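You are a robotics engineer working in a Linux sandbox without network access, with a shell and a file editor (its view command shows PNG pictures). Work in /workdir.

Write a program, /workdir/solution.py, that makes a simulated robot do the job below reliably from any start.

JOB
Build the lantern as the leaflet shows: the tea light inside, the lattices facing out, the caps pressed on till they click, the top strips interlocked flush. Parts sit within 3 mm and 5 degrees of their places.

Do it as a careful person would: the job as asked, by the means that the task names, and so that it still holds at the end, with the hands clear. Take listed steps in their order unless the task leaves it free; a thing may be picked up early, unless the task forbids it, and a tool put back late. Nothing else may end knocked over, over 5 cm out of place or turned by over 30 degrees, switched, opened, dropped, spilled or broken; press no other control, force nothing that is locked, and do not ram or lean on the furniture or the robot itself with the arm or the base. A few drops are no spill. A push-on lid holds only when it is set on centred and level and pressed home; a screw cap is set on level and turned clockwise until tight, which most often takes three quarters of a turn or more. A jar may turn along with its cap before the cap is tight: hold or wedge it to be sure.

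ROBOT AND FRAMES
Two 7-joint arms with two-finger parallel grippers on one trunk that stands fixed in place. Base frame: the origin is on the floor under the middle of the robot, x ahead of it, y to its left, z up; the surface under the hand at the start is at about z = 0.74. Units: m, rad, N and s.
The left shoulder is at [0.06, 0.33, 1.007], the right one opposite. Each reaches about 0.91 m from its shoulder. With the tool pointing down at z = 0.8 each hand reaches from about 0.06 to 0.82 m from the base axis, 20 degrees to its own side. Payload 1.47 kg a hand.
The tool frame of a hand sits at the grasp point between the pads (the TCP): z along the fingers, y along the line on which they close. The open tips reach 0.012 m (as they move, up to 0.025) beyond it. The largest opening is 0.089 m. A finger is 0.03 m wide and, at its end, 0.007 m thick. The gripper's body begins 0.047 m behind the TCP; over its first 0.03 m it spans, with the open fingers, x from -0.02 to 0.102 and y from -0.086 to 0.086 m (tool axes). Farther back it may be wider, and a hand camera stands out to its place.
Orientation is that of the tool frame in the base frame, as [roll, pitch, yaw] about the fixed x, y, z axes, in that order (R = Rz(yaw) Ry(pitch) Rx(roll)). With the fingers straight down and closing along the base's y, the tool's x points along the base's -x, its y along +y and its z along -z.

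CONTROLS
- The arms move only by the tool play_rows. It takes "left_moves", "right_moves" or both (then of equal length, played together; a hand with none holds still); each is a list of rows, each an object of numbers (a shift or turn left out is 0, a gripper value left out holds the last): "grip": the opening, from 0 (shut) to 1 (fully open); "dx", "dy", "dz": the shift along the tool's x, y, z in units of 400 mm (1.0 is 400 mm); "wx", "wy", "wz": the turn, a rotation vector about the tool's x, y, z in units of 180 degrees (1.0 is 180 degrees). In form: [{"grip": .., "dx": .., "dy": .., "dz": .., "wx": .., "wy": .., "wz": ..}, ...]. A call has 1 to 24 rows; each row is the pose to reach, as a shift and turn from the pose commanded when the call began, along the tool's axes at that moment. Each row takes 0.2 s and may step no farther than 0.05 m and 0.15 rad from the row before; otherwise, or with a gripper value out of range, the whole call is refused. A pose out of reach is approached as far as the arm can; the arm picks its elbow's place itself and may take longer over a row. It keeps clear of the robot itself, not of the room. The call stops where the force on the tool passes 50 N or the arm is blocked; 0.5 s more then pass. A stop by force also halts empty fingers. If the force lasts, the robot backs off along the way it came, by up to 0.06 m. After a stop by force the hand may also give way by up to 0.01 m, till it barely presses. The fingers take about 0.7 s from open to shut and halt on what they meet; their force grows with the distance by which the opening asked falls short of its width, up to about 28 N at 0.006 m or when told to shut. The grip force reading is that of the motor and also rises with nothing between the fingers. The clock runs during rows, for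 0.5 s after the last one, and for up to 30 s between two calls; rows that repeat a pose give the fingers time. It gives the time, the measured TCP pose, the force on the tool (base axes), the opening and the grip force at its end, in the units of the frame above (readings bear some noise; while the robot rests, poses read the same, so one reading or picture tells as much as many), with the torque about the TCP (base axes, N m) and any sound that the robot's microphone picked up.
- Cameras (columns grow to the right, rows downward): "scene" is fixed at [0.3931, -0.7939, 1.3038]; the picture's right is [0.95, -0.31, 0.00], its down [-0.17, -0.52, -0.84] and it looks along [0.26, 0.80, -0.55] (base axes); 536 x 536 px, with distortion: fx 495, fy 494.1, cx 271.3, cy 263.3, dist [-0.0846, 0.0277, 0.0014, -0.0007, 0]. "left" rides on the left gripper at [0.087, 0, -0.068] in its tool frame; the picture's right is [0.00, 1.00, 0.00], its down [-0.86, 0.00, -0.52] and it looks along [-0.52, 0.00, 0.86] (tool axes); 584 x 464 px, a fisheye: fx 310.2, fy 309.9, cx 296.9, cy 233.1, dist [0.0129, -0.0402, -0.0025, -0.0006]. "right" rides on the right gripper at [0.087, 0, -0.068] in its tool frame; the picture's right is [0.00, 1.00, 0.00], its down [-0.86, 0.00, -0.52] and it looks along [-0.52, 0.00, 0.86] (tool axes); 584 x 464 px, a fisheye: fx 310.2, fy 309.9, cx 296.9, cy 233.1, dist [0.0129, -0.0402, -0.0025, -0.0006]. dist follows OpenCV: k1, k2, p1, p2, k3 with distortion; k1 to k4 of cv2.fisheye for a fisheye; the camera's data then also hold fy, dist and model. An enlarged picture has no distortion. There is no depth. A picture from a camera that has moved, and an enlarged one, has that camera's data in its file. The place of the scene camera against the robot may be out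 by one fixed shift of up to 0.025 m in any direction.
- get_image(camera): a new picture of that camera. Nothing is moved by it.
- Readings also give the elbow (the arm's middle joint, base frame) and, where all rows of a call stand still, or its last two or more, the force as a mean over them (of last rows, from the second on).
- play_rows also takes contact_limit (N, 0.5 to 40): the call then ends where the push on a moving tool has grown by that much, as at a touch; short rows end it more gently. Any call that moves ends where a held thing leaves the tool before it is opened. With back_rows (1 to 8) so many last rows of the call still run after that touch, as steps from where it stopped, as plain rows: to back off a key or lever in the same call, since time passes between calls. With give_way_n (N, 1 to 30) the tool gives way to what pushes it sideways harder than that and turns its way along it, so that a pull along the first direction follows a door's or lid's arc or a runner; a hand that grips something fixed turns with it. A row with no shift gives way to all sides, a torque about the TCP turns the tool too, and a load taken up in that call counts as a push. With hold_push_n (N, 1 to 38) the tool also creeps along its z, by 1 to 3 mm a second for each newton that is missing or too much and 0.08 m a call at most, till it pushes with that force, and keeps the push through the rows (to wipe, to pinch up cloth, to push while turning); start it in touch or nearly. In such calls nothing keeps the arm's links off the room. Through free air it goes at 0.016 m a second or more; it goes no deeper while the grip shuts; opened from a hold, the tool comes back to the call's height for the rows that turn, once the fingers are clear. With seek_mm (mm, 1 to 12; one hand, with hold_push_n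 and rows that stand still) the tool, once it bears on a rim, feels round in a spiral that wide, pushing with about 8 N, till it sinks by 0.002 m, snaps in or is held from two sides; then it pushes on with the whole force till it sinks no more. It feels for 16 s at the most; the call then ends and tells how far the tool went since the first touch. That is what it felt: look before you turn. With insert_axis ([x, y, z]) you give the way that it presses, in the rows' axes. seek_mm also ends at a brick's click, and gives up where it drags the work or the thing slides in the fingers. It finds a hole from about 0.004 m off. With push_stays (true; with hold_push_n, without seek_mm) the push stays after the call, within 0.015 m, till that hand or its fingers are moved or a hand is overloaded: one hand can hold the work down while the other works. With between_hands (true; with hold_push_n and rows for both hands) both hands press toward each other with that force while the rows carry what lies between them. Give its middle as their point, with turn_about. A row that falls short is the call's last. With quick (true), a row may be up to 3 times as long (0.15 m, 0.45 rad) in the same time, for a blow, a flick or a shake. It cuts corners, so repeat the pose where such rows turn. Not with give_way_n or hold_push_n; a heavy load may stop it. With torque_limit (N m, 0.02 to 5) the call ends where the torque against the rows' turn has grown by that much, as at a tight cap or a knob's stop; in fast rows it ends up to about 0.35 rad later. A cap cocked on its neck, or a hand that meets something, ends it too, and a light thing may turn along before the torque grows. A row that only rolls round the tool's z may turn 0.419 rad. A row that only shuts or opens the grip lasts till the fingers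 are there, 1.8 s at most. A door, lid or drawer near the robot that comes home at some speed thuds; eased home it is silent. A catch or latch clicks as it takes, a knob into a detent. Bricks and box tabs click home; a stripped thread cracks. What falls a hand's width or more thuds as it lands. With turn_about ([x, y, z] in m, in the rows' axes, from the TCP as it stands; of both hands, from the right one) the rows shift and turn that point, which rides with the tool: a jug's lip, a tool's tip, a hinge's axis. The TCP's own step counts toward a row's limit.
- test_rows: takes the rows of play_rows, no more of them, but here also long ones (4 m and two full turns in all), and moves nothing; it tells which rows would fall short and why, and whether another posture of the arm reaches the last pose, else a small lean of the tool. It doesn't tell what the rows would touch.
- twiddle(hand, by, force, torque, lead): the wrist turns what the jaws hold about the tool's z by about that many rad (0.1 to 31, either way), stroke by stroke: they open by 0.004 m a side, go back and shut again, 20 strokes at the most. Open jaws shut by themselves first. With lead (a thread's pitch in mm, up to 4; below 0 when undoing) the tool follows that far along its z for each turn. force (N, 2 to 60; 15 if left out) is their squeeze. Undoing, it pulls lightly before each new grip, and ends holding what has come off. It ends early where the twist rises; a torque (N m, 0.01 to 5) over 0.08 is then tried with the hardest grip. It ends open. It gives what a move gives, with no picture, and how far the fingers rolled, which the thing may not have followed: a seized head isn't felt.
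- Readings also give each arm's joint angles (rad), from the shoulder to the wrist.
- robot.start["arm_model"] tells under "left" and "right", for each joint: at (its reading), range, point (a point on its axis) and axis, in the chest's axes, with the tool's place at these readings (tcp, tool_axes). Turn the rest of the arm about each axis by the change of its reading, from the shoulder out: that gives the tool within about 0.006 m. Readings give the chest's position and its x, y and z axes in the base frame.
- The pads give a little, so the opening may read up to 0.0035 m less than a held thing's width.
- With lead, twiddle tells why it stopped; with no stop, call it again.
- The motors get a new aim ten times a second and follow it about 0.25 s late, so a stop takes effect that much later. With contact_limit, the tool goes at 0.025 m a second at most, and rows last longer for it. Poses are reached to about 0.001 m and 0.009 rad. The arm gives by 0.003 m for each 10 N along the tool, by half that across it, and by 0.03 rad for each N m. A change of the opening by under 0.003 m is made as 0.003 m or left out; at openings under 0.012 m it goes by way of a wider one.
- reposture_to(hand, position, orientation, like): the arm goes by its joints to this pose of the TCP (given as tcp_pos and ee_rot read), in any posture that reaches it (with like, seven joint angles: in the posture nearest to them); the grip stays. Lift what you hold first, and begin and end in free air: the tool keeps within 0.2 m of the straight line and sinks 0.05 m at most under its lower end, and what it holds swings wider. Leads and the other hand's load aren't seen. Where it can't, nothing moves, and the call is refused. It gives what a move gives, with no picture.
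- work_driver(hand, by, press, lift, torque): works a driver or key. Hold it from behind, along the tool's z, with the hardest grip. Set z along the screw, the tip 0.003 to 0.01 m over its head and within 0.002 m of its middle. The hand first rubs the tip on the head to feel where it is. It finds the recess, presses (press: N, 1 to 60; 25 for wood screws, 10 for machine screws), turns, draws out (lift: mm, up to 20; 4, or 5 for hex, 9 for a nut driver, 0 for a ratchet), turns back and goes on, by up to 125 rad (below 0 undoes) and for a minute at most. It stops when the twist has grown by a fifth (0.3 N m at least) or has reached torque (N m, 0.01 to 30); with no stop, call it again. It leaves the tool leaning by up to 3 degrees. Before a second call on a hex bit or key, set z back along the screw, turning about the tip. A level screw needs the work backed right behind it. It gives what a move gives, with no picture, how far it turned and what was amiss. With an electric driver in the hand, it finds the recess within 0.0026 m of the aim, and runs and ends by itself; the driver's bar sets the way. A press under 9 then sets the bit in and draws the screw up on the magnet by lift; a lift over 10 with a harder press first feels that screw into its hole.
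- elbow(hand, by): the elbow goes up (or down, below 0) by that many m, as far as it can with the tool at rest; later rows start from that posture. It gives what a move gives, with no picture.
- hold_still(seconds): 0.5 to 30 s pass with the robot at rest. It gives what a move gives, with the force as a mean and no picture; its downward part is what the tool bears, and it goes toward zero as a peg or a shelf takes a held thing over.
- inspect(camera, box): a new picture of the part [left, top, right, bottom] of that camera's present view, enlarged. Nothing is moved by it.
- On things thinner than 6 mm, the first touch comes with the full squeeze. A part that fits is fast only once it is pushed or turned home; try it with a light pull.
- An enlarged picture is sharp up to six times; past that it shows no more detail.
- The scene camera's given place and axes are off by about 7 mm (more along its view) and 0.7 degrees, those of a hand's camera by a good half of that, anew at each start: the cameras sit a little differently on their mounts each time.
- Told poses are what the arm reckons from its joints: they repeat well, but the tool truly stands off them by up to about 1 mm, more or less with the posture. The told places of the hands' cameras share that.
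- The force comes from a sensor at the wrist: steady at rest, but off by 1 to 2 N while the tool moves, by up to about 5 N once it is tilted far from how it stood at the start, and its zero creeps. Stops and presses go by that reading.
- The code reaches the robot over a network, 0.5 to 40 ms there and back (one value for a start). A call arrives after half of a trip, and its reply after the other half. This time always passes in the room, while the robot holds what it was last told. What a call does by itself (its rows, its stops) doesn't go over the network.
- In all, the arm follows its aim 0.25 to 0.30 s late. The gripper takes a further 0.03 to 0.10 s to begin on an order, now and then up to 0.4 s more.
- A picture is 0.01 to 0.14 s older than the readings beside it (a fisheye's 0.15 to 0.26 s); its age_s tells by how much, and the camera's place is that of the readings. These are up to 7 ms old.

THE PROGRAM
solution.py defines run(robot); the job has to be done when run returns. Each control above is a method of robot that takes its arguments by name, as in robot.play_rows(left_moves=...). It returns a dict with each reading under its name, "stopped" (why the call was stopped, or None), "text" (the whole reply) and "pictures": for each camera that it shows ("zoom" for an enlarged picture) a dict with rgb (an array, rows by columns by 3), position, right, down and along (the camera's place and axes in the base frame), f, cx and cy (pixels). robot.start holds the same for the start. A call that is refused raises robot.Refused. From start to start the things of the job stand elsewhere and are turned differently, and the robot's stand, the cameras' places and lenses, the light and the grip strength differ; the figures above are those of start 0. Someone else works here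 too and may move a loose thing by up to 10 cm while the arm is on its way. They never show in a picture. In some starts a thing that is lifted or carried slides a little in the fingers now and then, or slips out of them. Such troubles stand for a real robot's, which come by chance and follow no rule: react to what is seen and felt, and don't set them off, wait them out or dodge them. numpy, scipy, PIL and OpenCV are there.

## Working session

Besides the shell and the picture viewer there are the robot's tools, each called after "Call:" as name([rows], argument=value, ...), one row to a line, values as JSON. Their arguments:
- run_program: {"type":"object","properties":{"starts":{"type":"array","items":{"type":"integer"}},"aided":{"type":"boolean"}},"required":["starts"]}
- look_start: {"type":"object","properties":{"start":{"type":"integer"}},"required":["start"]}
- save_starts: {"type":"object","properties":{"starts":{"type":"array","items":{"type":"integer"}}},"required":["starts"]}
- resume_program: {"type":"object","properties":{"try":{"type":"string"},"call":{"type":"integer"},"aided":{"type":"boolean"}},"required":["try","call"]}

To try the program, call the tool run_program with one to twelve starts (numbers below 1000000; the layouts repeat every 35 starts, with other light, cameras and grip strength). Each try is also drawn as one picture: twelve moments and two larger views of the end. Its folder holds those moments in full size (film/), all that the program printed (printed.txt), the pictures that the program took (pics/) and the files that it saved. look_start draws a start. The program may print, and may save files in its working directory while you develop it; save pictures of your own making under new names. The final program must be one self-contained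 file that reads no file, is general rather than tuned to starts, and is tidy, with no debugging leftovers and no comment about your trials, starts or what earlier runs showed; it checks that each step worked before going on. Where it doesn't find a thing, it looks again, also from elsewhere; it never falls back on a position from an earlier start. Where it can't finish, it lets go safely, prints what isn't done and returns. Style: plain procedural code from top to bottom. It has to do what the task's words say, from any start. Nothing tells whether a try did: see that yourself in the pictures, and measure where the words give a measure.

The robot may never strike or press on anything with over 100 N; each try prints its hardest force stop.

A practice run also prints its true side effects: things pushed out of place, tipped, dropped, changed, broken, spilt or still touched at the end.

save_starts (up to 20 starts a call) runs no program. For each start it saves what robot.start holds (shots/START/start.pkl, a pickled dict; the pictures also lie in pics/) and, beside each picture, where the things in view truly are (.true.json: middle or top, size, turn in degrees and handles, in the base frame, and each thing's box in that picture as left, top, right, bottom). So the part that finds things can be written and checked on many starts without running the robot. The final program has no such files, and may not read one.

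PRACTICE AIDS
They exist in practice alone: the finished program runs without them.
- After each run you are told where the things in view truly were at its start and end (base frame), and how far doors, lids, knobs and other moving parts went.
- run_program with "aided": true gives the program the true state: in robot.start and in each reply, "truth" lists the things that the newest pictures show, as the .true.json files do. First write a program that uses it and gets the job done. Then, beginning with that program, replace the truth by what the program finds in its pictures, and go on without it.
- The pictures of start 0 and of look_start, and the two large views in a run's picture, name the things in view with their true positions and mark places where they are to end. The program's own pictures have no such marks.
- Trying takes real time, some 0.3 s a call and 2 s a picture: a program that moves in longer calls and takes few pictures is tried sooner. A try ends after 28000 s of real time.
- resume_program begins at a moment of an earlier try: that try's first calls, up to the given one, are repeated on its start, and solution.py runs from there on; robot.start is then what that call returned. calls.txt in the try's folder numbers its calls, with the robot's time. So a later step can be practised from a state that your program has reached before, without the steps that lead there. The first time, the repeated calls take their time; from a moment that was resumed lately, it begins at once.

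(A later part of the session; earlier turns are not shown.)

```bash
cd /workdir && cat src/j_work.py
```

```text
# ---------------------------------------------------------------- picking and placing

ROUND = ("light", "cap")
SMALL = ("light", "cap", "lower strip", "upper strip")


def the_base():
    return of_kind("base")[0]


def levelled(T, like):
    """T with the height and slope of the pose like: only its shift and turn on the table are kept."""
    return pose(np.r_[T[:2, 3], like[2, 3]], turn(UP * yaw_of(T @ inverse(like))) @ like[:3, :3])


def lantern_shape(members):
    """The parts as one shape, in the base's axes."""
    forms, seats = [SHAPES[part["kind"]] for part in members], [part.get("seat", np.eye(4)) for part in members]
    whole = {"boxes": [B for form, seat in zip(forms, seats) for B in placed(seat, form["boxes"])],
             "points": np.concatenate([apply(seat, form["points"]) for form, seat in zip(forms, seats)])}
    for name in ("tangents", "normals_a", "normals_b"):
        whole[name] = np.concatenate([form[name] @ seat[:3, :3].T for form, seat in zip(forms, seats)])
    for name in ("rounding", "weights"):
        whole[name] = np.concatenate([form[name] for form in forms])
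    return whole


def move_lantern(T):
    the_base()["pose"] = T
    for part in seated():
        part["pose"] = T @ part["seat"]


def locate_lantern(picture, doubt=1):
    """Fit the base with all that is seated on it. Returns its pose as this picture shows it."""
    members = [the_base()] + seated()
    T, match = best_fit(picture, lantern_shape(members), the_base()["pose"], (2.5 * doubt ** 0.3, 2.5 * doubt ** 0.3, 1.2, 0.15, 0.15, doubt),
                        screens_for(picture, *members))
    if match < 0.6:
        the_base()["lost"] = True
        raise Trouble("the lantern is not where it was")
    move_lantern(levelled(T, pose(UP * cell["table"])))
    return T


def locate_place(picture, kind, seat):
    """Where a place in the lantern is in this picture: by the whole lantern first, then by the parts that form it."""
    T = locate_lantern(picture)
    if kind == "panel":
        members = [post for post in of_kind("post") if np.linalg.norm(post["seat"][:2, 3] - seat[:2, 3]) < 0.06]
    elif kind == "cap" or kind.endswith("strip"):
        members = [part for part in seated() if part["kind"] in ("frame", "lower strip")]
    else:
        return T @ seat
    mouth = T @ shifted(seat, UP * SINK[kind])
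    finer, match = fit_shape(picture, lantern_shape(members), T, (0.8, 0.8, 0.6, 0.15, 0.15, 0.4),
                             screens_for(picture, *members), mouth, search=False)
    trace(picture, lantern_shape(members), screens_for(picture, *members), T, finer, match, mouth)
    return (finer if match > 0.6 else T) @ seat


def locate_held(picture, hand):
    """Find how the part really sits between the fingers; if it has slid or swung there, try all along the pads."""
    part = cell["held"][hand]
    form, screens = SHAPES[part["kind"]], screens_for(picture, part)
    spread = (1.8, 0.8, 1.8, 0.4, 0.4 if part["kind"] == "panel" else 1.0, 0.4)
    pads = picture["tool"] @ pose((0, 0, tip_reach(part["thickness"]) - 0.012))
    guess = picture["tool"] @ part["gripped"]
    T, match = best_fit(picture, form, guess, spread, screens, pads)
    if match < 0.86:
        slid = [shifted(guess, -UP * slide) for slide in np.arange(0, min(0.036, 0.8 * corners(form["boxes"])[:, 2].max()), 0.005)]
        T, match = better_fit(picture, form, T, match, slid, (2.5, 0.8, 2.5, 0.6, 4, 0.5), screens, pads)
    if match < 0.55:
        part["lost"] = True
        raise Trouble("the %s does not sit in the fingers as it should" % part["kind"])
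    part.update(pose=T, grip=inverse(picture["tool"]) @ T)
    if not near(guess, T, 3 * MM, 2 * DEG):
        part["gripped"] = part["grip"]


def locate_part(picture, part, lengthwise=2.5):
    """Fit a loose part; a panel may have come to lean in its slot. Returns its pose as this picture shows it."""
    if not upright(part) and part["kind"] != "panel" or part["pose"][2, 2] < np.cos(8 * DEG):
        T, match = fit_views(part, part["pose"], [picture], True)
        trace(picture, SHAPES[part["kind"]], screens_for(picture, part), part["pose"], T, match, None)
        if match < 0.6:
            part["lost"] = True
            raise Trouble("the %s is not where it was" % part["kind"])
        part["pose"] = settled(part["kind"], T)
        return pose(T[:3, 3], part["pose"][:3, :3])
    form, screens, spin = SHAPES[part["kind"]], screens_for(picture, part), 0.01 if part["kind"] in ROUND else 1.5
    T, match = best_fit(picture, form, part["pose"], (lengthwise, 2.5, 0.7, 0.2, 0.2, spin), screens)
    resting = levelled(T, part["pose"])
    if match < 0.85 and part["kind"] == "panel":
        leaning = [part["pose"] @ pose(UP * 0.015, turn((lean * DEG, 0, 0))) @ pose(-UP * 0.015) for lean in range(-6, 7, 2)]
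        T, match = better_fit(picture, form, T, match, leaning, (1.5, 1, 0.5, 0.7, 0.2, 0.5), screens)
        resting = pose(np.r_[T[:2, 3], resting[2, 3]], T[:3, :3])
    if match < 0.6:
        part["lost"] = True
        raise Trouble("the %s is not where it was" % part["kind"])
    part["pose"] = resting
    return pose(T[:3, 3], resting[:3, :3])


def pick(hand, part, grasp):
    """Look at the part from just above it, grip it and lift it free. Returns False if it has to be planned anew."""
    is_strip = part["kind"].endswith("strip") and upright(part)
    if is_strip:  # Only a view from the side shows its notches, and tells its middle well.
        side = part["pose"][:3, 1] * np.sign(dot(part["pose"][:3, 1], cell["shoulder"][hand] - part["pose"][:3, 3]))
        picture = look(view_from(part["pose"][:3, 3], 0.2, 0.6 * side - UP, [hand]), corners(solid(part)))
        locate_part(picture, part)
        if tell_notches(part, [picture]):
            return False
    planned = part["pose"]
    travel(hand, backed_off(planned @ grasp["closing"]), grasp["width"])
    picture = look(hand, corners(solid(part)))
    goal = locate_part(picture, part, 0.3 if is_strip else 2.5) @ grasp["closing"]
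    if np.linalg.norm(planned[:3, 2] - part["pose"][:3, 2]) * size_of(part["kind"]) > 3 * MM:
        return False
    nudge(hand, backed_off(goal, 0.03) @ inverse(picture["tool"]))
    if feel(hand, 0.03 * goal[:3, 2], 5):
        short = dot(goal[:3, 3] - tool(hand)[:3, 3], goal[:3, 2])
        print("  touched", short * 1000)
        nudge(hand, pose(-goal[:3, 2] * (0.002 if short < 0.004 else BACK_OFF)))
        if short >= 0.004:
            raise Trouble("the fingers met something over the %s" % part["kind"])
    take_up(hand, part, grasp)
    return True


def lift_for(part, grasp):
    """The shift that takes a part free of where it was, once the fingers have shut on it."""
    T = part["pose"] @ grasp["closing"] @ inverse(grasp["pose"])
    trailing = max(cell["table"] - corners(placed(T, SHAPES[part["kind"]]["boxes"]))[:, 2].min(), 0)
    return (T[:3, 2] if T[2, 2] > np.cos(10 * DEG) else UP) * (LIFT.get(part["kind"], 0.01) + trailing)


def take_up(hand, part, grasp):
    """Shut the fingers on the part and lift it free."""
    lift = lift_for(part, grasp)
    set_opening(hand, 0)
    print("  width", opening(hand), cell["reading"][hand + "_contact_force"], cell["reading"][hand + "_finger_force"])
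    part.update(grip=inverse(grasp["pose"]), gripped=inverse(grasp["pose"]), thickness=grasp["thickness"],
                origin=levelled(part["pose"] @ grasp["closing"] @ inverse(grasp["pose"]), part["pose"]))
    cell["held"][hand] = part
    check_hold(hand)
    if feel(hand, lift, 10) or opening(hand) > grasp["thickness"] + 3 * MM:
        let_go(hand)
        part["lost"] = True
        raise Trouble("the %s did not come up as it should" % part["kind"])


def let_go(hand):
    """Open the fingers and draw them back."""
    cell["held"].pop(hand, None)
    set_opening(hand, opening(hand) + 2 * SPARE)
    nudge(hand, pose(-BACK_OFF * tool(hand)[:3, 2]))


# What has to be in the picture round a place, beside the part that is held over it.
VIEW = {"light": box(-60, 60, -60, 60, 0, 6), "post": box(-35, 35, -35, 35, -10, 0), "panel": box(-68, 68, -30, 30, 100, 150),
        "frame": box(-70, 70, -70, 70, 0, 25), "cap": box(-30, 30, -30, 30, 0, 11),
        "lower strip": box(-72, 72, -30, 30, 0, 8), "upper strip": box(-72, 72, -30, 30, 0, 8)}


def align(hand, seat, rise, tolerance, aside=(0, 0, 0)):
    """Bring the held part over its place by pictures that show both. Returns the height at which the tool seats it."""
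    part = cell["held"][hand]
    for _ in range(4):
        picture = look(hand, corners(solid(part) + placed(the_base()["pose"] @ seat, [VIEW[part["kind"]]])))
        target = shifted(locate_place(picture, part["kind"], seat), UP * rise + aside)
        locate_held(picture, hand)
        if part["kind"] in ROUND:
            target = target @ level(0, 0, 0, yaw_of(inverse(target) @ part["pose"]))
        shift = target[:3, 3] - part["pose"][:3, 3]
        crooked = np.linalg.norm(to_vector(inverse(part["pose"]) @ target)[3:]) > (1.5 if part["kind"] in ROUND else 0.6) * DEG
        print("  align", to_vector(inverse(part["pose"]) @ target) * 1000)
        floor = tool(hand)[2, 3] + shift[2] - rise
        sink = UP * min(shift[2] + 0.003, 0)
        there = np.linalg.norm(shift[:2]) < tolerance and not crooked
        nudge(hand, shifted(target @ inverse(part["pose"]) if crooked else pose(shift * ((0.7, 0.7, 1) if there else 1)), -sink))
        if sink.any() and feel(hand, sink, 3, 0.002) or there:
            break
    return floor


def lower(hand, floor, force):
    """Lower the held part to the height floor, gently at the mouth and at the bottom. Returns how far above it it stops."""
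    sink = SINK[cell["held"][hand]["kind"]]
    for end, step in [(sink - 0.008, 0.002), (0.006, 0.005)] * (sink > 0.05) + [(-0.004, 0.002)]:
        way = floor + end - tool(hand)[2, 3]
        if way < 0 and feel(hand, UP * way, force, step):
            break
    return tool(hand)[2, 3] - floor


def insert(hand, seat):
    """Lower the held part into its place; where it lands on a rim, lift it, look again and try a little to one side."""
    part = cell["held"][hand]
    kind = part["kind"]
    travel(hand, shifted(the_base()["pose"] @ seat, UP * approach_height(kind)) @ inverse(part["grip"]))
    ahead, first_grip = unit(np.cross(tool(hand)[:3, 1], UP)), None
    for x, y in ((0, 0), (0, 0), (1.3, 0), (-1.3, 0), (0, 1.2), (0, -1.2), (2.3, 0), (-2.3, 0), (3.5, 0), (-3.5, 0)):
        aside, top = (x * ahead + y * tool(hand)[:3, 1]) * MM, tool(hand)[2, 3]
        if kind == "panel":
            align(hand, seat, approach_height(kind), 0.003, aside)
            first_grip = part["grip"] if first_grip is None else first_grip
            if np.linalg.norm(to_vector(inverse(first_grip) @ part["grip"])[3:]) > 8 * DEG:
                break
            if feel(hand, UP * (SINK[kind] + HOVER / 2 - approach_height(kind)), 3, 0.002):
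                print("  pin touched")
                feel(hand, UP * (top - tool(hand)[2, 3]), 8)
                continue
        floor = align(hand, seat, SINK[kind] + HOVER * (0.5 if kind == "panel" else 0.7), 0.001, aside)
        for force in (3, 6, 10) if kind.endswith("strip") else (3, 6):
            short = lower(hand, floor, force)
            print("  down", force, round(short * 1000, 1), cell["reading"][hand + "_contact_force"])
            if short < {"cap": 0.0045, "panel": 0.005 if force == 3 else 0.03}.get(kind, 0.0025):
                return
            if short > SINK[kind] - 0.0022:
                break
        feel(hand, UP * (top - tool(hand)[2, 3]), 8)
    raise Trouble("the %s does not go into its place" % kind)


def sits(kind, T, place):
    """Whether a part at T sits in that place; a cap may stand higher, as it is yet to be pressed on."""
    if kind in ROUND:
        place = place @ level(0, 0, 0, yaw_of(inverse(place) @ T))
    return near(place, T, 0.006 if kind == "cap" else 0.0035, 4 * DEG)


def check_seat(hand, part, seat):
    """See, with the hand drawn back, whether the part that was let go sits in its place."""
    part["pose"] = the_base()["pose"] @ seat
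    picture = look(hand, corners(solid(part) + placed(part["pose"], [VIEW[part["kind"]]])))
    target = locate_place(picture, part["kind"], seat)
    T, match = best_fit(picture, SHAPES[part["kind"]], target, (0.8, 0.8, 2, 0.6, 0.6, 0.01 if part["kind"] in ROUND else 0.6),
                        screens_for(picture, part))
    print("  seat", round(match, 2), to_vector(inverse(target) @ T) / ([MM] * 3 + [DEG] * 3))
    part["pose"] = T
    if match < 0.55:
        part["lost"] = True
    if match < 0.55 or not sits(part["kind"], T, target):
        raise Trouble("the %s does not sit in its place" % part["kind"])


def lantern_room(T):
    """The room that the finished lantern takes up."""
    return placed(T, [box(-74, 74, -74, 74, 0, 182)])


def free_spots(boxes, yaws, keep_clear, margin):
    """Poses on the open table for these boxes, the farther from its edge the taller they are; most, and the first, suit both hands."""
    inland = margin * (0.5 + 20 * corners(boxes)[:, 2].max())
    spots = np.array([level(x, y, cell["table"], yaw) for x in np.arange(0.3, 0.76, 0.02) for y in np.arange(-0.45, 0.7, 0.02) for yaw in yaws])
    spots = spots[on_table(corners(boxes) @ spots[:, :3, :3].transpose(0, 2, 1) + spots[:, None, :3, 3], inland).all(axis=1)]
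    spots = spots[gaps(spots, boxes, keep_clear) > margin]
    reach = np.max([np.linalg.norm(spots[:, :2, 3] - cell["shoulder"][hand][:2], axis=1) for hand in HANDS], axis=0)
    return spots[np.argsort(reach)[np.unique((np.arange(120) / 120) ** 2 * len(spots) // 1).astype(int)[:len(spots)]]]


def set_down(hand, spot):
    """Lower the held part onto the table."""
    part = cell["held"][hand]
    travel(hand, shifted(spot, UP * HOVER) @ inverse(part["grip"]))
    if part["kind"] not in ROUND:
        locate_held(look(hand, corners(solid(part))), hand)
        nudge(hand, shifted(spot, UP * HOVER) @ inverse(part["pose"]))
    feel(hand, -UP * (HOVER + 0.006), 3)
    del cell["held"][hand]
    part["pose"] = head_up(part["kind"], levelled(part["pose"], spot))


def put_back(hand):
    """Put the held part down where it came from; a fallen one will have to be looked for."""
    part = cell["held"][hand]
    rise = LIFT.get(part["kind"], 0.01)
    travel(hand, shifted(part["origin"], UP * rise) @ inverse(part["grip"]))
    feel(hand, -UP * (rise + 0.004), 4)
    let_go(hand)
    part["pose"] = part["origin"]
    part["lost"] = not upright(part)


def yaws_for(kind, rest):
    return np.arange(1 if kind in ROUND and rest[2, 2] > 0.9 else 8) * np.pi / 4


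def plan_aside(part, rests, keep_clear=(), onward=None, choices=None, hands=HANDS):
    """How to put a part down in the open in one of the rests, so that onward(part) can take it on from there; or None."""
    kind, others = part["kind"], obstacles(part)
    rests = [shifted(resting(kind, rotation), -UP * cell["table"]) for rotation in rests]
    for margin in (0.026, 0.008):
        options, dead_ends = [], 0
        busy = others[1:] + placed(np.eye(4), list(keep_clear) + lantern_room(the_base()["pose"]), margin)
        for spot in free_spots(placed(rests[0], SHAPES[kind]["boxes"]), yaws_for(kind, rests[0]), busy, margin):
            first = plan(part, spot @ rests, HOVER, others, choices, hands)
            if first:
                target = spot @ rests[first["target"]]
                there = dict(part, pose=head_up(kind, target), tool=target @ first["grasp"]["pose"])
                then = onward(there, others) if onward else dict(score=0)
                if then:
                    options.append(dict(first, score=first["score"] + then["score"], spot=target, then=then))
                dead_ends += not then
            if len(options) == 8 or dead_ends == 40:
                break
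        for option in sorted(options, key=lambda option: -option["score"]):
            grasp = option["grasp"]
            if find_way(option["hand"], shifted(part["pose"] @ grasp["closing"], lift_for(part, grasp)),
                        shifted(option["spot"], UP * HOVER) @ grasp["pose"], grasp["thickness"], others,
                        placed(inverse(grasp["pose"]), SHAPES[kind]["boxes"])):
                return option
    return None


def standing(kind):
    """The turns of an upright part among which the hand may choose as it puts it down; a panel stands on either end."""
    count = 12 if kind in ROUND else 4 if kind in ("post", "frame") else 2
    turns = [turn(UP * 2 * np.pi * k / count) for k in range(count)]
    return turns + [R @ turn((0, np.pi, 0)) for R in turns if kind == "panel"]


def set_aside(part, chosen):
    """Move a part as plan_aside() has chosen."""
    if chosen is None:
        raise Trouble("no way to move the %s" % part["kind"])
    print("aside", part["kind"], chosen["hand"], round(chosen["grasp"]["cost"], 2), part["pose"][:2, 3], chosen["spot"][:2, 3], chosen["spot"][2, :3])
    fallen = not upright(part)
    if pick(chosen["hand"], part, chosen["grasp"]):
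        set_down(chosen["hand"], chosen["spot"])
        let_go(chosen["hand"])
        if fallen:
            examine(part)


def free_seats(kind):
    return [the_base()["pose"] @ seat for _, seat in free_places(kind)]


def plan_fit(part, others=None, choices=None, hands=HANDS):
    """How to take a part straight to a free place, or None."""
    return plan(part, free_seats(part["kind"]), approach_height(part["kind"]), others, choices, hands)


def fit_held(hand, target):
    """Put the held part into the free place of that number."""
    part, snaps = cell["held"][hand], cell["snaps"]
    name, seat = free_places(part["kind"])[target]
    print(part["kind"], hand, name)
    insert(hand, seat)
    let_go(hand)
    check_seat(hand, part, seat)
    part.update(place=name, seat=seat, pose=the_base()["pose"] @ seat, clicked=cell["snaps"] > snaps)


def fit_part(part, chosen):
    """Take a part to its place as plan_fit() has chosen; then see how those lie that leant on it."""
    leaning = [other for other in cell["parts"] if other is not part and "seat" not in other and not upright(other)
               and gaps([np.eye(4)], solid(part), solid(other))[0] < 0.002]
    if pick(chosen["hand"], part, chosen["grasp"]):
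        fit_held(chosen["hand"], chosen["target"])
        for other in leaning:
            examine(other)


# ---------------------------------------------------------------- work with the shut fingers

def first_workable(options, width, others):
    """Of the options (cost, tool poses), the best that a hand gets through with room to spare: that hand and the poses, or None."""
    rated = []
    for hand, (cost, poses) in itertools.product(HANDS, options):
        comfort = ease(hand, np.r_[poses, shifted(poses, UP * BACK_OFF)]).min()
        if comfort > 0.05:
            rated.append((cost - 0.3 * min(comfort, 0.5) + 0.03 * np.linalg.norm(poses[0] - tool(hand)), hand, poses))
    for _, hand, poses in sorted(rated, key=lambda option: option[0]):
        if all(room(hand, some, width, others).min() > 0.004 for some in (poses[-1:], poses[:1], poses, shifted(poses, UP * BACK_OFF))):
            return hand, poses
    return None


def tips_on(point, yaw, lean):
    """The tool's pose with the lowest edge of its shut finger tips at the point."""
    return shifted(pinch((0, 0, 15 * np.sin(lean)), yaw, lean, 0)["pose"], point)


def poke_pose(points, leans, spared=()):
    """A hand and its pose for bringing the shut finger tips down to the first point and along the others; least lean first."""
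    found = first_workable([(lean, np.array([tips_on(point, yaw, lean) for point in points]))
                            for lean in leans for yaw in np.arange(24) * np.pi / 12], 0.01, obstacles(*spared))
    if found is None:
        raise Trouble("no hand gets there")
    return found[0], found[1][0]


def press_cap(cap):
    """Press a cap down on its pin with the finger tips until it clicks."""
    crown = cap["seat"] @ pose(UP * 0.019)
    hand, T = poke_pose([(the_base()["pose"] @ crown)[:3, 3]], [0.0, 0.1, 0.2], [cap])
    travel(hand, shifted(T, UP * 0.025), 0)
    expected = the_base()["pose"] @ crown
    picture = look(hand, corners(placed(cap["pose"], [box(-40, 40, -40, 40, 0, 20)])))
    seen = locate_place(picture, "cap", crown)
    nudge(hand, pose(T[:3, 3] + seen[:3, 3] - expected[:3, 3] + UP * 0.012 - picture["tool"][:3, 3]))
    floor, snaps = tool(hand)[2, 3] - 0.012, cell["snaps"]
    for push in [0.017] + [0.0035] * 12:
        feel(hand, -UP * push, 18)
        force = cell["reading"][hand + "_contact_force"][2]
        print("  press", round((tool(hand)[2, 3] - floor) * 1000, 1), force, cell["reading"].get("heard"))
        cap["clicked"] |= cell["snaps"] > snaps
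        if force > (15 if cap["clicked"] else 41):
            break
    nudge(hand, pose(UP * (floor + 0.025 - cell["command"][hand][2, 3])))
    if not cap["clicked"]:
        raise Trouble("a cap did not click")


def in_the_way(start, site):
    """The small parts that lie in the base's path or too near its new site."""
    path = [shifted(start, f * (site - start)[:3, 3]) for f in np.linspace(0, 1, 9)]
    return [part for part in cell["parts"] if part["kind"] in SMALL and "seat" not in part and (
        gaps(path, SHAPES["base"]["boxes"], solid(part)).min() < (0.012 if np.any(site != start) else 0)
        or part["kind"] != "light" and gaps([site], placed(np.eye(4), SHAPES["base"]["boxes"], 0.02), solid(part))[0] < 0.02)]


def choose_site():
    """Where the base is best put so that the hands reach all round it; it stays if that is good enough."""
    start = the_base()["pose"]
    firm = cell["fixtures"] + [B for part in cell["parts"] if part["kind"] not in SMALL + ("base",) for B in solid(part)]
    needed = min(0.012, gaps([start], SHAPES["base"]["boxes"], firm)[0] - 0.001)
    shifts = np.array([(x, y, 0) for x in range(-32, 11) for y in range(-10, 11)]) * 0.01
    sites = shifted(np.broadcast_to(start, (len(shifts), 4, 4)), shifts)
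    left, right = (np.linalg.norm(sites[:, :2, 3] - cell["shoulder"][hand][:2], axis=1) for hand in HANDS)
    length = np.linalg.norm(shifts, axis=1)
    costs = 40 * np.maximum(left - 0.565, 0) + np.clip((right - 0.64) / 0.08, 0, 1) + length + 0.25 * (length > 0)
    costs += 10 * ~on_table(corners(solid(the_base())) + shifts[:, None], 0.015).all(axis=1) * (length > 0)
    best, best_cost = start, np.inf
    for k in np.argsort(costs):
        if costs[k] >= best_cost:
            break
        clear = gaps([shifted(start, f * shifts[k]) for f in np.linspace(0, 1, 9)], SHAPES["base"]["boxes"], firm)
        if clear.min() > needed and (clear[-1] > 0.018 or length[k] == 0):
            cost = costs[k] + 0.25 * len(in_the_way(start, sites[k]))
            if cost < best_cost:
                best, best_cost = sites[k], cost
    return best


def set_base():
    """Clear the ground round the base and slide it within easy reach, by the finger tips in its recess."""
    base, site = the_base(), choose_site()
    shift = (site - base["pose"])[:3, 3]
    print("site", base["pose"][:2, 3], site[:2, 3])
    passage = [B for f in np.linspace(0, 1, 5) for B in lantern_room(shifted(base["pose"], f * shift))]
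    for part in in_the_way(base["pose"], site):
        set_aside(part, plan_aside(part, standing(part["kind"]), passage))
    for part in cell["parts"]:
        gone = [other for other in cell["parts"] if other["kind"] not in SMALL and part["kind"] != "light"]
        if (part["kind"] in SMALL and not plan(part, [part["pose"]], HOVER, obstacles(part, base, *gone) + lantern_room(site))
                and plan(part, [part["pose"]], HOVER)):
            set_aside(part, plan_aside(part, standing(part["kind"]), passage))
    if not shift.any():
        return
    recess = base["pose"][:3, 3] + UP * 0.016
    hand, T = poke_pose([recess + f * shift for f in np.linspace(0, 1, 5)], [0.0, 0.15, 0.3, 0.45], [base])
    travel(hand, shifted(T, UP * BACK_OFF), 0)
    picture = look(hand, corners(solid(base)))
    seen = locate_lantern(picture)[:3, 3] + UP * 0.016
    nudge(hand, pose(T[:3, 3] + seen - recess + UP * 0.015 - picture["tool"][:3, 3]))
    floor = tool(hand)[2, 3] - 0.015
    feel(hand, -UP * 0.02, 3)
    print("  recess", hand, round((tool(hand)[2, 3] - floor) * 1000, 1), T[:3, 2])
    if tool(hand)[2, 3] - floor < 0.0035:
        nudge(hand, pose(UP * 0.001))
        start = tool(hand)[:3, 3]
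        shift = (site - base["pose"])[:3, 3]
        blocked = feel(hand, shift + 0.004 * unit(shift), 12)
        print("  dragged", blocked, cell["reading"][hand + "_contact_force"])
        feel(hand, -0.003 * unit(shift), 5)
        move_lantern(shifted(base["pose"], (tool(hand)[:3, 3] - start) * (1, 1, 0)))
    nudge(hand, pose(UP * BACK_OFF))
    locate_lantern(look(hand, corners(placed(np.eye(4), solid(base), 0.01))), 5)
    if np.linalg.norm(base["pose"][:2, 3] - site[:2, 3]) > 0.02:
        raise Trouble("the base did not come along")
```

```bash
cd /workdir && cat src/a_geom.py src/d_arm.py src/g_move.py; cat tmp/x_drop.py tmp/x_main.py tmp/x_log.py tmp/x_trace.py
```

```text
import functools
import itertools

import cv2
import numpy as np
from scipy import ndimage, sparse
from scipy.sparse import csgraph
from scipy.spatial.transform import Rotation

MM = 0.001
DEG = np.pi / 180
UP = np.array([0.0, 0.0, 1.0])


# ---------------------------------------------------------------- poses (4 x 4 matrices)

def pose(position=(0, 0, 0), rotation=None):
    T = np.eye(4)
    T[:3, 3] = position
    if rotation is not None:
        T[:3, :3] = rotation
    return T


def turn(vector):
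    return Rotation.from_rotvec(vector).as_matrix()


def level(x, y, z, yaw=0.0):
    return pose((x, y, z), turn(UP * yaw))


def inverse(T):
    return pose(-T[:3, :3].T @ T[:3, 3], T[:3, :3].T)


def apply(T, points):
    return np.asarray(points) @ T[:3, :3].T + T[:3, 3]


def shifted(T, shift):
    moved = np.array(T)
    moved[..., :3, 3] += shift
    return moved


def from_vector(v):
    return pose(v[:3], turn(v[3:]))


def to_vector(T):
    return np.r_[T[:3, 3], Rotation.from_matrix(T[:3, :3]).as_rotvec()]


def near(A, B, shift, angle):
    """Whether two poses differ by less than that shift and turn."""
    change = to_vector(inverse(A) @ B)
    return np.linalg.norm(change[:3]) < shift and np.linalg.norm(change[3:]) < angle


def yaw_of(T):
    return np.arctan2(T[1, 0] - T[0, 1], T[0, 0] + T[1, 1])


def wrap(angle, period=2 * np.pi):
    return (angle + period / 2) % period - period / 2


def unit(v):
    return v / (np.linalg.norm(v, axis=-1, keepdims=True) + 1e-12)


def dot(a, b):
    return (a * b).sum(-1)


# ---------------------------------------------------------------- the arms

HANDS = ("left", "right")
DOWN = np.diag([-1.0, 1.0, -1.0])
FULL_OPENING = 0.0888
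UPPER_ARM, FOREARM, FOREARM_BEND, WRIST_OFFSET, WRIST_TO_TCP = 0.2977, 0.351, 0.2225, 0.0763, 0.2467

# What is known of the robot and the table; filled in by begin() and kept up to date as the work goes on.
cell = {}


class Trouble(Exception):
    """A step did not work out."""


def call(name, **arguments):
    try:
        reply = getattr(cell["robot"], name)(**arguments)
    except cell["robot"].Refused as refusal:
        raise Trouble("%s was refused: %s" % (name, refusal))
    if "left_tcp_pos" in reply:
        cell["reading"] = reply
    cell["snaps"] += str(reply.get("heard")).count("snap")
    return reply


def other_hand(hand):
    return HANDS[hand == "left"]


def tool(hand):
    reading = cell["reading"]
    return pose(reading[hand + "_tcp_pos"], Rotation.from_euler("xyz", reading[hand + "_ee_rot"]).as_matrix())


def opening(hand):
    return cell["reading"][hand + "_width"]


def aim(position, yaw, lean=(0.0, 0.0)):
    """A tool pose: fingers down, turned by yaw, then leant so that they point along lean (rad) as well."""
    return pose(position, turn((lean[1], -lean[0], 0)) @ turn(UP * yaw) @ DOWN)


def yaw_and_lean(hand, T):
    """The reverse of aim(). The yaw is counted so that the wrist's stop is never crossed between two poses."""
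    fingers = T[:3, 2]
    lean = unit(fingers[:2]) * np.arccos(np.clip(-fingers[2], -1, 1))
    yaw = yaw_of(turn((-lean[1], lean[0], 0)) @ T[:3, :3] @ DOWN)
    out = T[:3, 3] - WRIST_TO_TCP * fingers - cell["shoulder"][hand]
    bearing = np.arctan2(out[1], out[0])
    return bearing + (yaw - bearing) % (2 * np.pi), lean


def wrist_places(hand, poses):
    """For tool poses: the middle of the wrist, and the way from there to the tool's axis."""
    fingers = poses[..., :3, 2]
    out = poses[..., :3, 3] - WRIST_TO_TCP * fingers - cell["shoulder"][hand]
    across = unit(out - dot(out, fingers)[..., None] * fingers)
    return cell["shoulder"][hand] + out - WRIST_OFFSET * across, across


def ease(hand, poses):
    """How far the arm is from its limits at these tool poses: below 0 is too near them, 1 or more is comfortable."""
    wrist, across = wrist_places(hand, poses)
    out = wrist - cell["shoulder"][hand]
    stretch = np.linalg.norm(out, axis=-1)
    at_wrist = np.arccos(np.clip((FOREARM ** 2 + stretch ** 2 - UPPER_ARM ** 2) / (2 * FOREARM * stretch), -1, 1))
    slope = np.arctan2(dot(out, across), dot(out, poses[..., :3, 2])) - at_wrist
    roll_room = np.arccos(np.clip(-dot(poses[..., :3, 0], across), -1, 1))
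    elbow_room = np.linalg.norm(wrist - cell["shoulder"][other_hand(hand)], axis=-1)
    misses = [np.linalg.norm((poses - T) * (0.15, 0.15, 0.15, 1), axis=(-2, -1)) / 0.02 - 2 for T in cell["missed"][hand]]
    return np.min([(0.642 - stretch) / 0.06, (stretch - 0.2) / 0.06, (slope - FOREARM_BEND - 0.15) / 0.4,
                   (roll_room - 0.75) / 0.5, (wrist[..., 0] - 0.17) / 0.06, (elbow_room - 0.25) / 0.06] + misses, axis=0)


def between(hand, start, end, step=0.04, swing=0.12):
    """Poses from start (left out) to end, in steps of at most that length and turn."""
    (yaw0, lean0), (yaw1, lean1) = yaw_and_lean(hand, start), yaw_and_lean(hand, end)
    shift = end[:3, 3] - start[:3, 3]
    count = max(1, int(np.ceil(max(np.linalg.norm(shift) / step, (abs(yaw1 - yaw0) + np.linalg.norm(lean1 - lean0)) / swing))))
    return [aim(start[:3, 3] + f * shift, yaw0 + f * (yaw1 - yaw0), lean0 + f * (lean1 - lean0))
            for f in np.arange(1, count + 1) / count]


def play(hand, poses, width=None, **options):
    """Send the tool through the poses and keep track of its commanded pose. Returns why it was stopped, or None."""
    for first in range(0, len(poses), 24):
        chunk, start = poses[first:first + 24], cell["command"][hand]
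        steps = [to_vector(inverse(start) @ T) / ([0.4] * 3 + [np.pi] * 3) for T in chunk]
        rows = [dict(zip(("dx", "dy", "dz", "wx", "wy", "wz"), step.tolist())) for step in steps]
        if width is not None:
            rows[0]["grip"] = float(np.clip(width / FULL_OPENING, 0, 1))
        stopped = call("play_rows", **{hand + "_moves": rows}, **options)["stopped"]
        cell["command"][hand] = chunk[-1]
        if stopped:
            way = unit(chunk[-1][:3, 3] - start[:3, 3])
            on_line = shifted(start, way * dot(tool(hand)[:3, 3] - start[:3, 3], way))
            cell["command"][hand] = on_line if "line" in stopped else tool(hand)
            return stopped
    return None


# ---------------------------------------------------------------- moving without touching

def tip_reach(width):
    """How far the finger tips stand beyond the TCP at this opening."""
    return 0.0253 - 0.055 + np.sqrt(0.055 ** 2 - (width / 2 - 0.0095) ** 2)


def gripper_boxes(width):
    w, tip = width / 2 / MM, tip_reach(width) / MM
    boxes = [box(-22, 22, -52, 52, -80, -47), box(-38, 38, -52, 52, -150, -80), box(-58, -35, -20, 20, -120, -80),
             box(76, 106, -16, 16, -95, -58), box(35, 100, -15, 15, -125, -80), box(-50, 50, -50, 50, -300, -150)]
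    for s in (1, -1):
        boxes += [box(-15, 15, s * w, s * (w + 7), tip - 38, tip), box(-11, 11, s * w, s * (w + 15), tip - 50, tip - 8),
                  box(-11, 11, s * w, s * (w + 30), tip - 60, tip - 33), box(-11, 11, s * w, s * (w + 48), -85, tip - 48)]
    return boxes


def solid(part):
    return placed(part["pose"], SHAPES[part["kind"]]["boxes"])


def obstacles(*spared):
    """The boxes of all that stands on the table, and of the table itself."""
    boxes = [cell["top"]] + cell["fixtures"]
    for part in cell["parts"]:
        if not part.get("lost") and not any(part is other for other in spared):
            boxes += solid(part)
    return boxes


def gaps(poses, boxes, others):
    """For each pose, how far the boxes that ride with it stay from the other boxes (0.03 m at most)."""
    if len(poses) > 400:
        return np.concatenate([gaps(poses[k:k + 400], boxes, others) for k in range(0, len(poses), 400)])
    A, a = np.asarray(poses)[:, None] @ np.array([T for T, _ in boxes]), np.array([half for _, half in boxes])
    B, b = np.array([T for T, _ in others]), np.array([half for _, half in others])
    middles = np.einsum("mji,nkmj->nkmi", B[:, :3, :3], A[:, :, None, :3, 3] - B[:, :3, 3])
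    rough = np.linalg.norm(np.maximum(abs(middles) - b, 0), axis=-1) - np.linalg.norm(a, axis=1)[:, None]
    n, k, m = np.nonzero(rough < 0.03)
    own = A[n, k, :3, :3].transpose(0, 2, 1) @ B[m, :3, :3]
    crossed = unit(np.cross(np.eye(3)[:, None], own[:, None])).reshape(-1, 9, 3)
    axes = np.concatenate([np.broadcast_to(np.eye(3), own.shape), own, crossed], axis=1)
    apart = abs(dot(axes, middles[n, k, m, None])) - dot(abs(axes), b[m, None]) - dot(abs(axes @ own.transpose(0, 2, 1)), a[k, None])
    result = np.full(len(A), 0.03)
    np.minimum.at(result, n, np.where(dot(axes, axes) > 0.5, apart, -1).max(axis=1, initial=-1))
    return result


def room(hand, poses, width, others, load=()):
    """The clearance of the hand, its load and its wrist at each pose."""
    poses = np.asarray(poses)
    wrists = shifted(np.broadcast_to(np.eye(4), poses.shape), wrist_places(hand, poses)[0])
    return np.minimum(gaps(poses, gripper_boxes(width) + list(load), others), gaps(wrists, [box(*[-55, 55] * 3)], others))


def find_way(hand, start, goal, width, others, load):
    """Poses to pass on the way to the goal (the last of them), or None."""
    ends = np.array([start, goal])
    end_room, end_ease = room(hand, ends, width, others, load), ease(hand, ends)

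    def free(stops, slack):
        poses = np.array([T for a, b in zip([start] + stops, stops) for T in between(hand, a, b, 0.012, 0.07)])
        if ease(hand, poses).min() < min(0.05, end_ease.min() - 0.02):
            return False
        from_ends = np.linalg.norm(poses[:, None, :3, 3] - ends[:, :3, 3], axis=-1)
        least = np.maximum(end_room - slack, np.minimum(end_room - 0.001, 0.0015))
        needed = np.minimum(0.018, (least + 0.2 * np.maximum(from_ends - 0.03 - 5 * slack, 0)).min(axis=1))
        return all((room(hand, poses[k::4], width, others, load) > needed[k::4]).all() for k in range(min(4, len(poses))))

    def raised(T, height, spread):
        yaw, lean = yaw_and_lean(hand, T)
        inward = unit((cell["shoulder"][hand] - T[:3, 3]) * (1, 1, 0))
        place = np.r_[T[:2, 3], max(height, T[2, 3])] + spread * (0.1 * random.random() * inward + random.normal(0, 0.03, 3))
        return aim(place, yaw, lean * (1 - spread * random.random()) - spread * 0.4 * random.random() * inward[:2])

    random = np.random.default_rng(0)
    lowest = min(start[2, 3], goal[2, 3])
    ways = [[goal]] + [[raised(start, z, 0), raised(goal, z, 0), goal] for z in np.arange(lowest + 0.03, 1.15, 0.03)]
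    ways += [[raised(start, z, spread), raised(goal, z, spread), goal]
             for spread in np.linspace(0.1, 1.5, 150) for z in [random.uniform(lowest, 1.17)]]
    return next((stops for slack in (0.001, 0.004, 0.012) for stops in ways if free(stops, slack)), None)


def load_of(hand):
    held = cell["held"].get(hand)
    return placed(held["grip"], SHAPES[held["kind"]]["boxes"]) if held else []


def go(hand, goal, width=None):
    """Take the hand to the goal through free air. Returns whether it got there."""
    start, held = cell["command"][hand], cell["held"].get(hand)
    stops = find_way(hand, start, goal, max(opening(hand), width or 0), obstacles(held), load_of(hand))
    if stops is None:
        raise Trouble("no free way for the %s hand" % hand)
    stopped = play(hand, [T for a, b in zip([start] + stops, stops) for T in between(hand, a, b) + [b]], width)
    miss = to_vector(inverse(cell["command"][hand]) @ tool(hand))
    astray = np.linalg.norm(miss[:3]) > 0.008 or np.linalg.norm(miss[3:]) > 0.04
    cell["command"][hand] = cell["command"][hand] @ from_vector(miss * (1 if astray else 0.4))
    check_hold(hand)
    return not stopped and not astray


def winding(hand):
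    """How far the shoulder's first joint is turned from the middle of its range."""
    return abs(cell["reading"][hand + "_joint angles"][0])


def park(hand):
    """Take the hand out to the side, and unwind its shoulder there if need be: at once, or else bit by bit."""
    T, side = PARKED[hand], 1 if hand == "left" else -1
    if np.linalg.norm(tool(hand) - T) > 0.1:
        go(hand, T)
    relaxed, share = np.array([0, -0.4, 0.65 * side, 1.9, 0.25 * side, 1.55, 0]), 1.0
    for _ in range(6):
        if winding(hand) < 1.0 and np.linalg.norm(tool(hand) - T) < 0.1:
            break
        angles = np.array(cell["reading"][hand + "_joint angles"])
        print("  unwind", hand, angles, share)
        try:
            call("reposture_to", hand=hand, position=T[:3, 3].tolist(), orientation=Rotation.from_matrix(T[:3, :3]).as_euler("xyz").tolist(),
                 like=(angles + share * (relaxed - angles)).tolist())
            cell["command"][hand], share = tool(hand), 1.0
        except Trouble:
            share /= 2
        check_hold(hand)


def travel(hand, goal, width=None):
    """Take the hand to the goal, with the other one out of the way. A goal that it misses is shunned from then on."""
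    park(other_hand(hand))
    for again in (False, True):
        if again or winding(hand) > 1.6:
            park(hand)
        if go(hand, goal, width):
            return
    cell["missed"][hand].append(goal)
    raise Trouble("the %s hand does not get there" % hand)


def nudge(hand, change):
    """Move the hand a little, by a shift and turn in the base frame."""
    goal = change @ cell["command"][hand]
    play(hand, between(hand, cell["command"][hand], goal, 0.012, 0.05) + [goal])
    check_hold(hand)


def feel(hand, shift, force, step=0.005):
    """Go straight on by the shift, in steps that long, and stop at a touch of that force. Returns whether there was one."""
    count = int(np.linalg.norm(shift) / step) + 1
    stopped = play(hand, [shifted(cell["command"][hand], shift * (k + 1) / count) for k in range(count)], contact_limit=force)
    check_hold(hand)
    return bool(stopped)


def set_opening(hand, width):
    play(hand, [cell["command"][hand]], width)


def check_hold(hand):
    """Keep track of the held part, and notice if it has left the fingers."""
    part = cell["held"].get(hand)
    if part:
        part["pose"] = tool(hand) @ part["grip"]
        if opening(hand) < part["thickness"] - 4 * MM or "held thing" in (cell["reading"]["stopped"] or ""):
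            del cell["held"][hand]
            part["lost"] = True
            raise Trouble("the %s is not in the fingers" % part["kind"])


PARKED = {"left": aim((0.33, 0.6, 1.12), np.pi + 0.7), "right": aim((0.33, -0.6, 1.12), np.pi - 0.7)}

# dev only: let go of chosen parts in mid carry
import zlib as _z
_play = play
DROPS = {}
def _drop_plan(robot):
    seed = _z.crc32(robot.start["pictures"]["scene"]["rgb"].tobytes())
    r = np.random.default_rng(seed); DROPS["r"] = r
    for kind in DROP_SETS[seed % len(DROP_SETS)]: DROPS[kind] = int(r.integers({"light": 1, "frame": 1, "lower strip": 2, "upper strip": 2}.get(kind, 4)))
_insert = insert
def insert(hand, seat):
    kind = cell["held"][hand]["kind"]
    if DROPS.get(kind) == len([p for p in seated() if p["kind"] == kind]):
        DROPS["armed"] = True; del DROPS[kind]
    _insert(hand, seat)
def play(hand, poses, width=None, **options):
    if DROPS.pop("armed", False) if hand in cell["held"] else False:
        r = DROPS["r"]; part = cell["held"][hand]
        n = min(len(poses), int(r.integers(3, 7)) if r.random() < 0.7 else int(r.integers(3, max(4, len(poses) - 4))))
        _play(hand, poses[:n]); 
        _play(hand, poses[n:n + 3] or [poses[-1]], part["thickness"] + 0.02); _play(hand, [cell["command"][hand]] * 3, 0)
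        print("! dropped", part["kind"], n, len(poses), tool(hand)[:3, 3])
        return None
    return _play(hand, poses, width, **options)
_run_d = run
def run(robot):
    _drop_plan(robot); _run_d(robot)
DROP_SETS = [["light", "panel", "upper strip"], ["post", "panel", "lower strip"], ["panel", "frame", "cap"]]

import pickle, time as _t
_T0 = _t.time()
def snap(name):
    pickle.dump({k: v for k, v in cell.items() if k not in ("robot", "reading")}, open("snap_%04d.pkl" % len(LOG), "wb"))
    print("== call", len(LOG), name, "t=%.0f" % cell["reading"]["time_s"], "wall=%.0f" % (_t.time() - _T0))
_tidy_up = tidy_up
def tidy_up():
    snap("step")
    _tidy_up()

import pickle, time as _time
LOG, WALL = [], {}
class Spy:
    def __init__(self, robot): self._r = robot; self.start = robot.start; self.Refused = robot.Refused
    def __getattr__(self, name):
        def f(**a):
            t = _time.time(); r = getattr(self._r, name)(**a); WALL[name] = WALL.get(name, 0) + _time.time() - t
            q = {k: v for k, v in r.items() if k != 'pictures'}
            LOG.append((name, a, q)); return r
        return f
_run = run
def run(robot):
    np.set_printoptions(precision=2, suppress=True, linewidth=170)
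    try: _run(Spy(robot))
    finally: pickle.dump(LOG, open('log.pkl', 'wb'))

from PIL import Image as _Image
_N = [0]
def trace(picture, form, screens, guess, T, match, pivot):
    kind = next((k for k, v in SHAPES.items() if v is form), "lantern")
    pv = guess if pivot is None else pivot
    d = to_vector(inverse(pv) @ T @ inverse(guess) @ pv) / ([MM] * 3 + [DEG] * 3)
    if "n" not in picture:
        _N[0] += 1; picture["n"] = _N[0]; picture["k"] = 0
        picture["im"] = np.clip(picture["rgb"] * 1.3, 0, 255).astype(np.uint8)
    print("    #%d %s m=%.2f" % (picture["n"], kind.replace(" ", "_"), match), d)
    p, n, w = visible_edges(picture, form, T, screens)
    col = [(255, 0, 0), (0, 255, 255), (255, 255, 0), (255, 0, 255), (0, 255, 0)][picture["k"] % 5]; picture["k"] += 1
    for u in (project(picture, apply(T, p)) if len(p) else []):
        cv2.circle(picture["im"], (int(u[0] * 16), int(u[1] * 16)), 12, col, -1, cv2.LINE_AA, 4)
    _Image.fromarray(picture["im"]).save("ov_%03d.jpg" % picture["n"], quality=88)
    FITS.append(dict(n=picture["n"], kind=kind, guess=guess, T=T, match=match, pivot=pivot, screens=screens))
    if picture["n"] not in PICS:
        PICS[picture["n"]] = {k: v for k, v in picture.items() if k not in ("im", "edge_maps", "tints", "rgb")}
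        PICS[picture["n"]]["png"] = cv2.imencode(".jpg", picture["rgb"], [cv2.IMWRITE_JPEG_QUALITY, 96])[1]
FITS, PICS = [], {}
import builtins as _b
_LOGF = open("trace.txt", "w")
def print(*a):
    _b.print(*a, file=_LOGF, flush=True)
    if str(a[0]).startswith(("Trouble", "The lantern", "!")): _b.print(len(LOG), *a)
_run0 = run
def run(robot):
    import pickle
    try: _run0(robot)
    finally:
        pickle.dump((FITS, PICS), open("fits.pkl", "wb"))
        print("WALL", {k: round(v) for k, v in WALL.items()})
```

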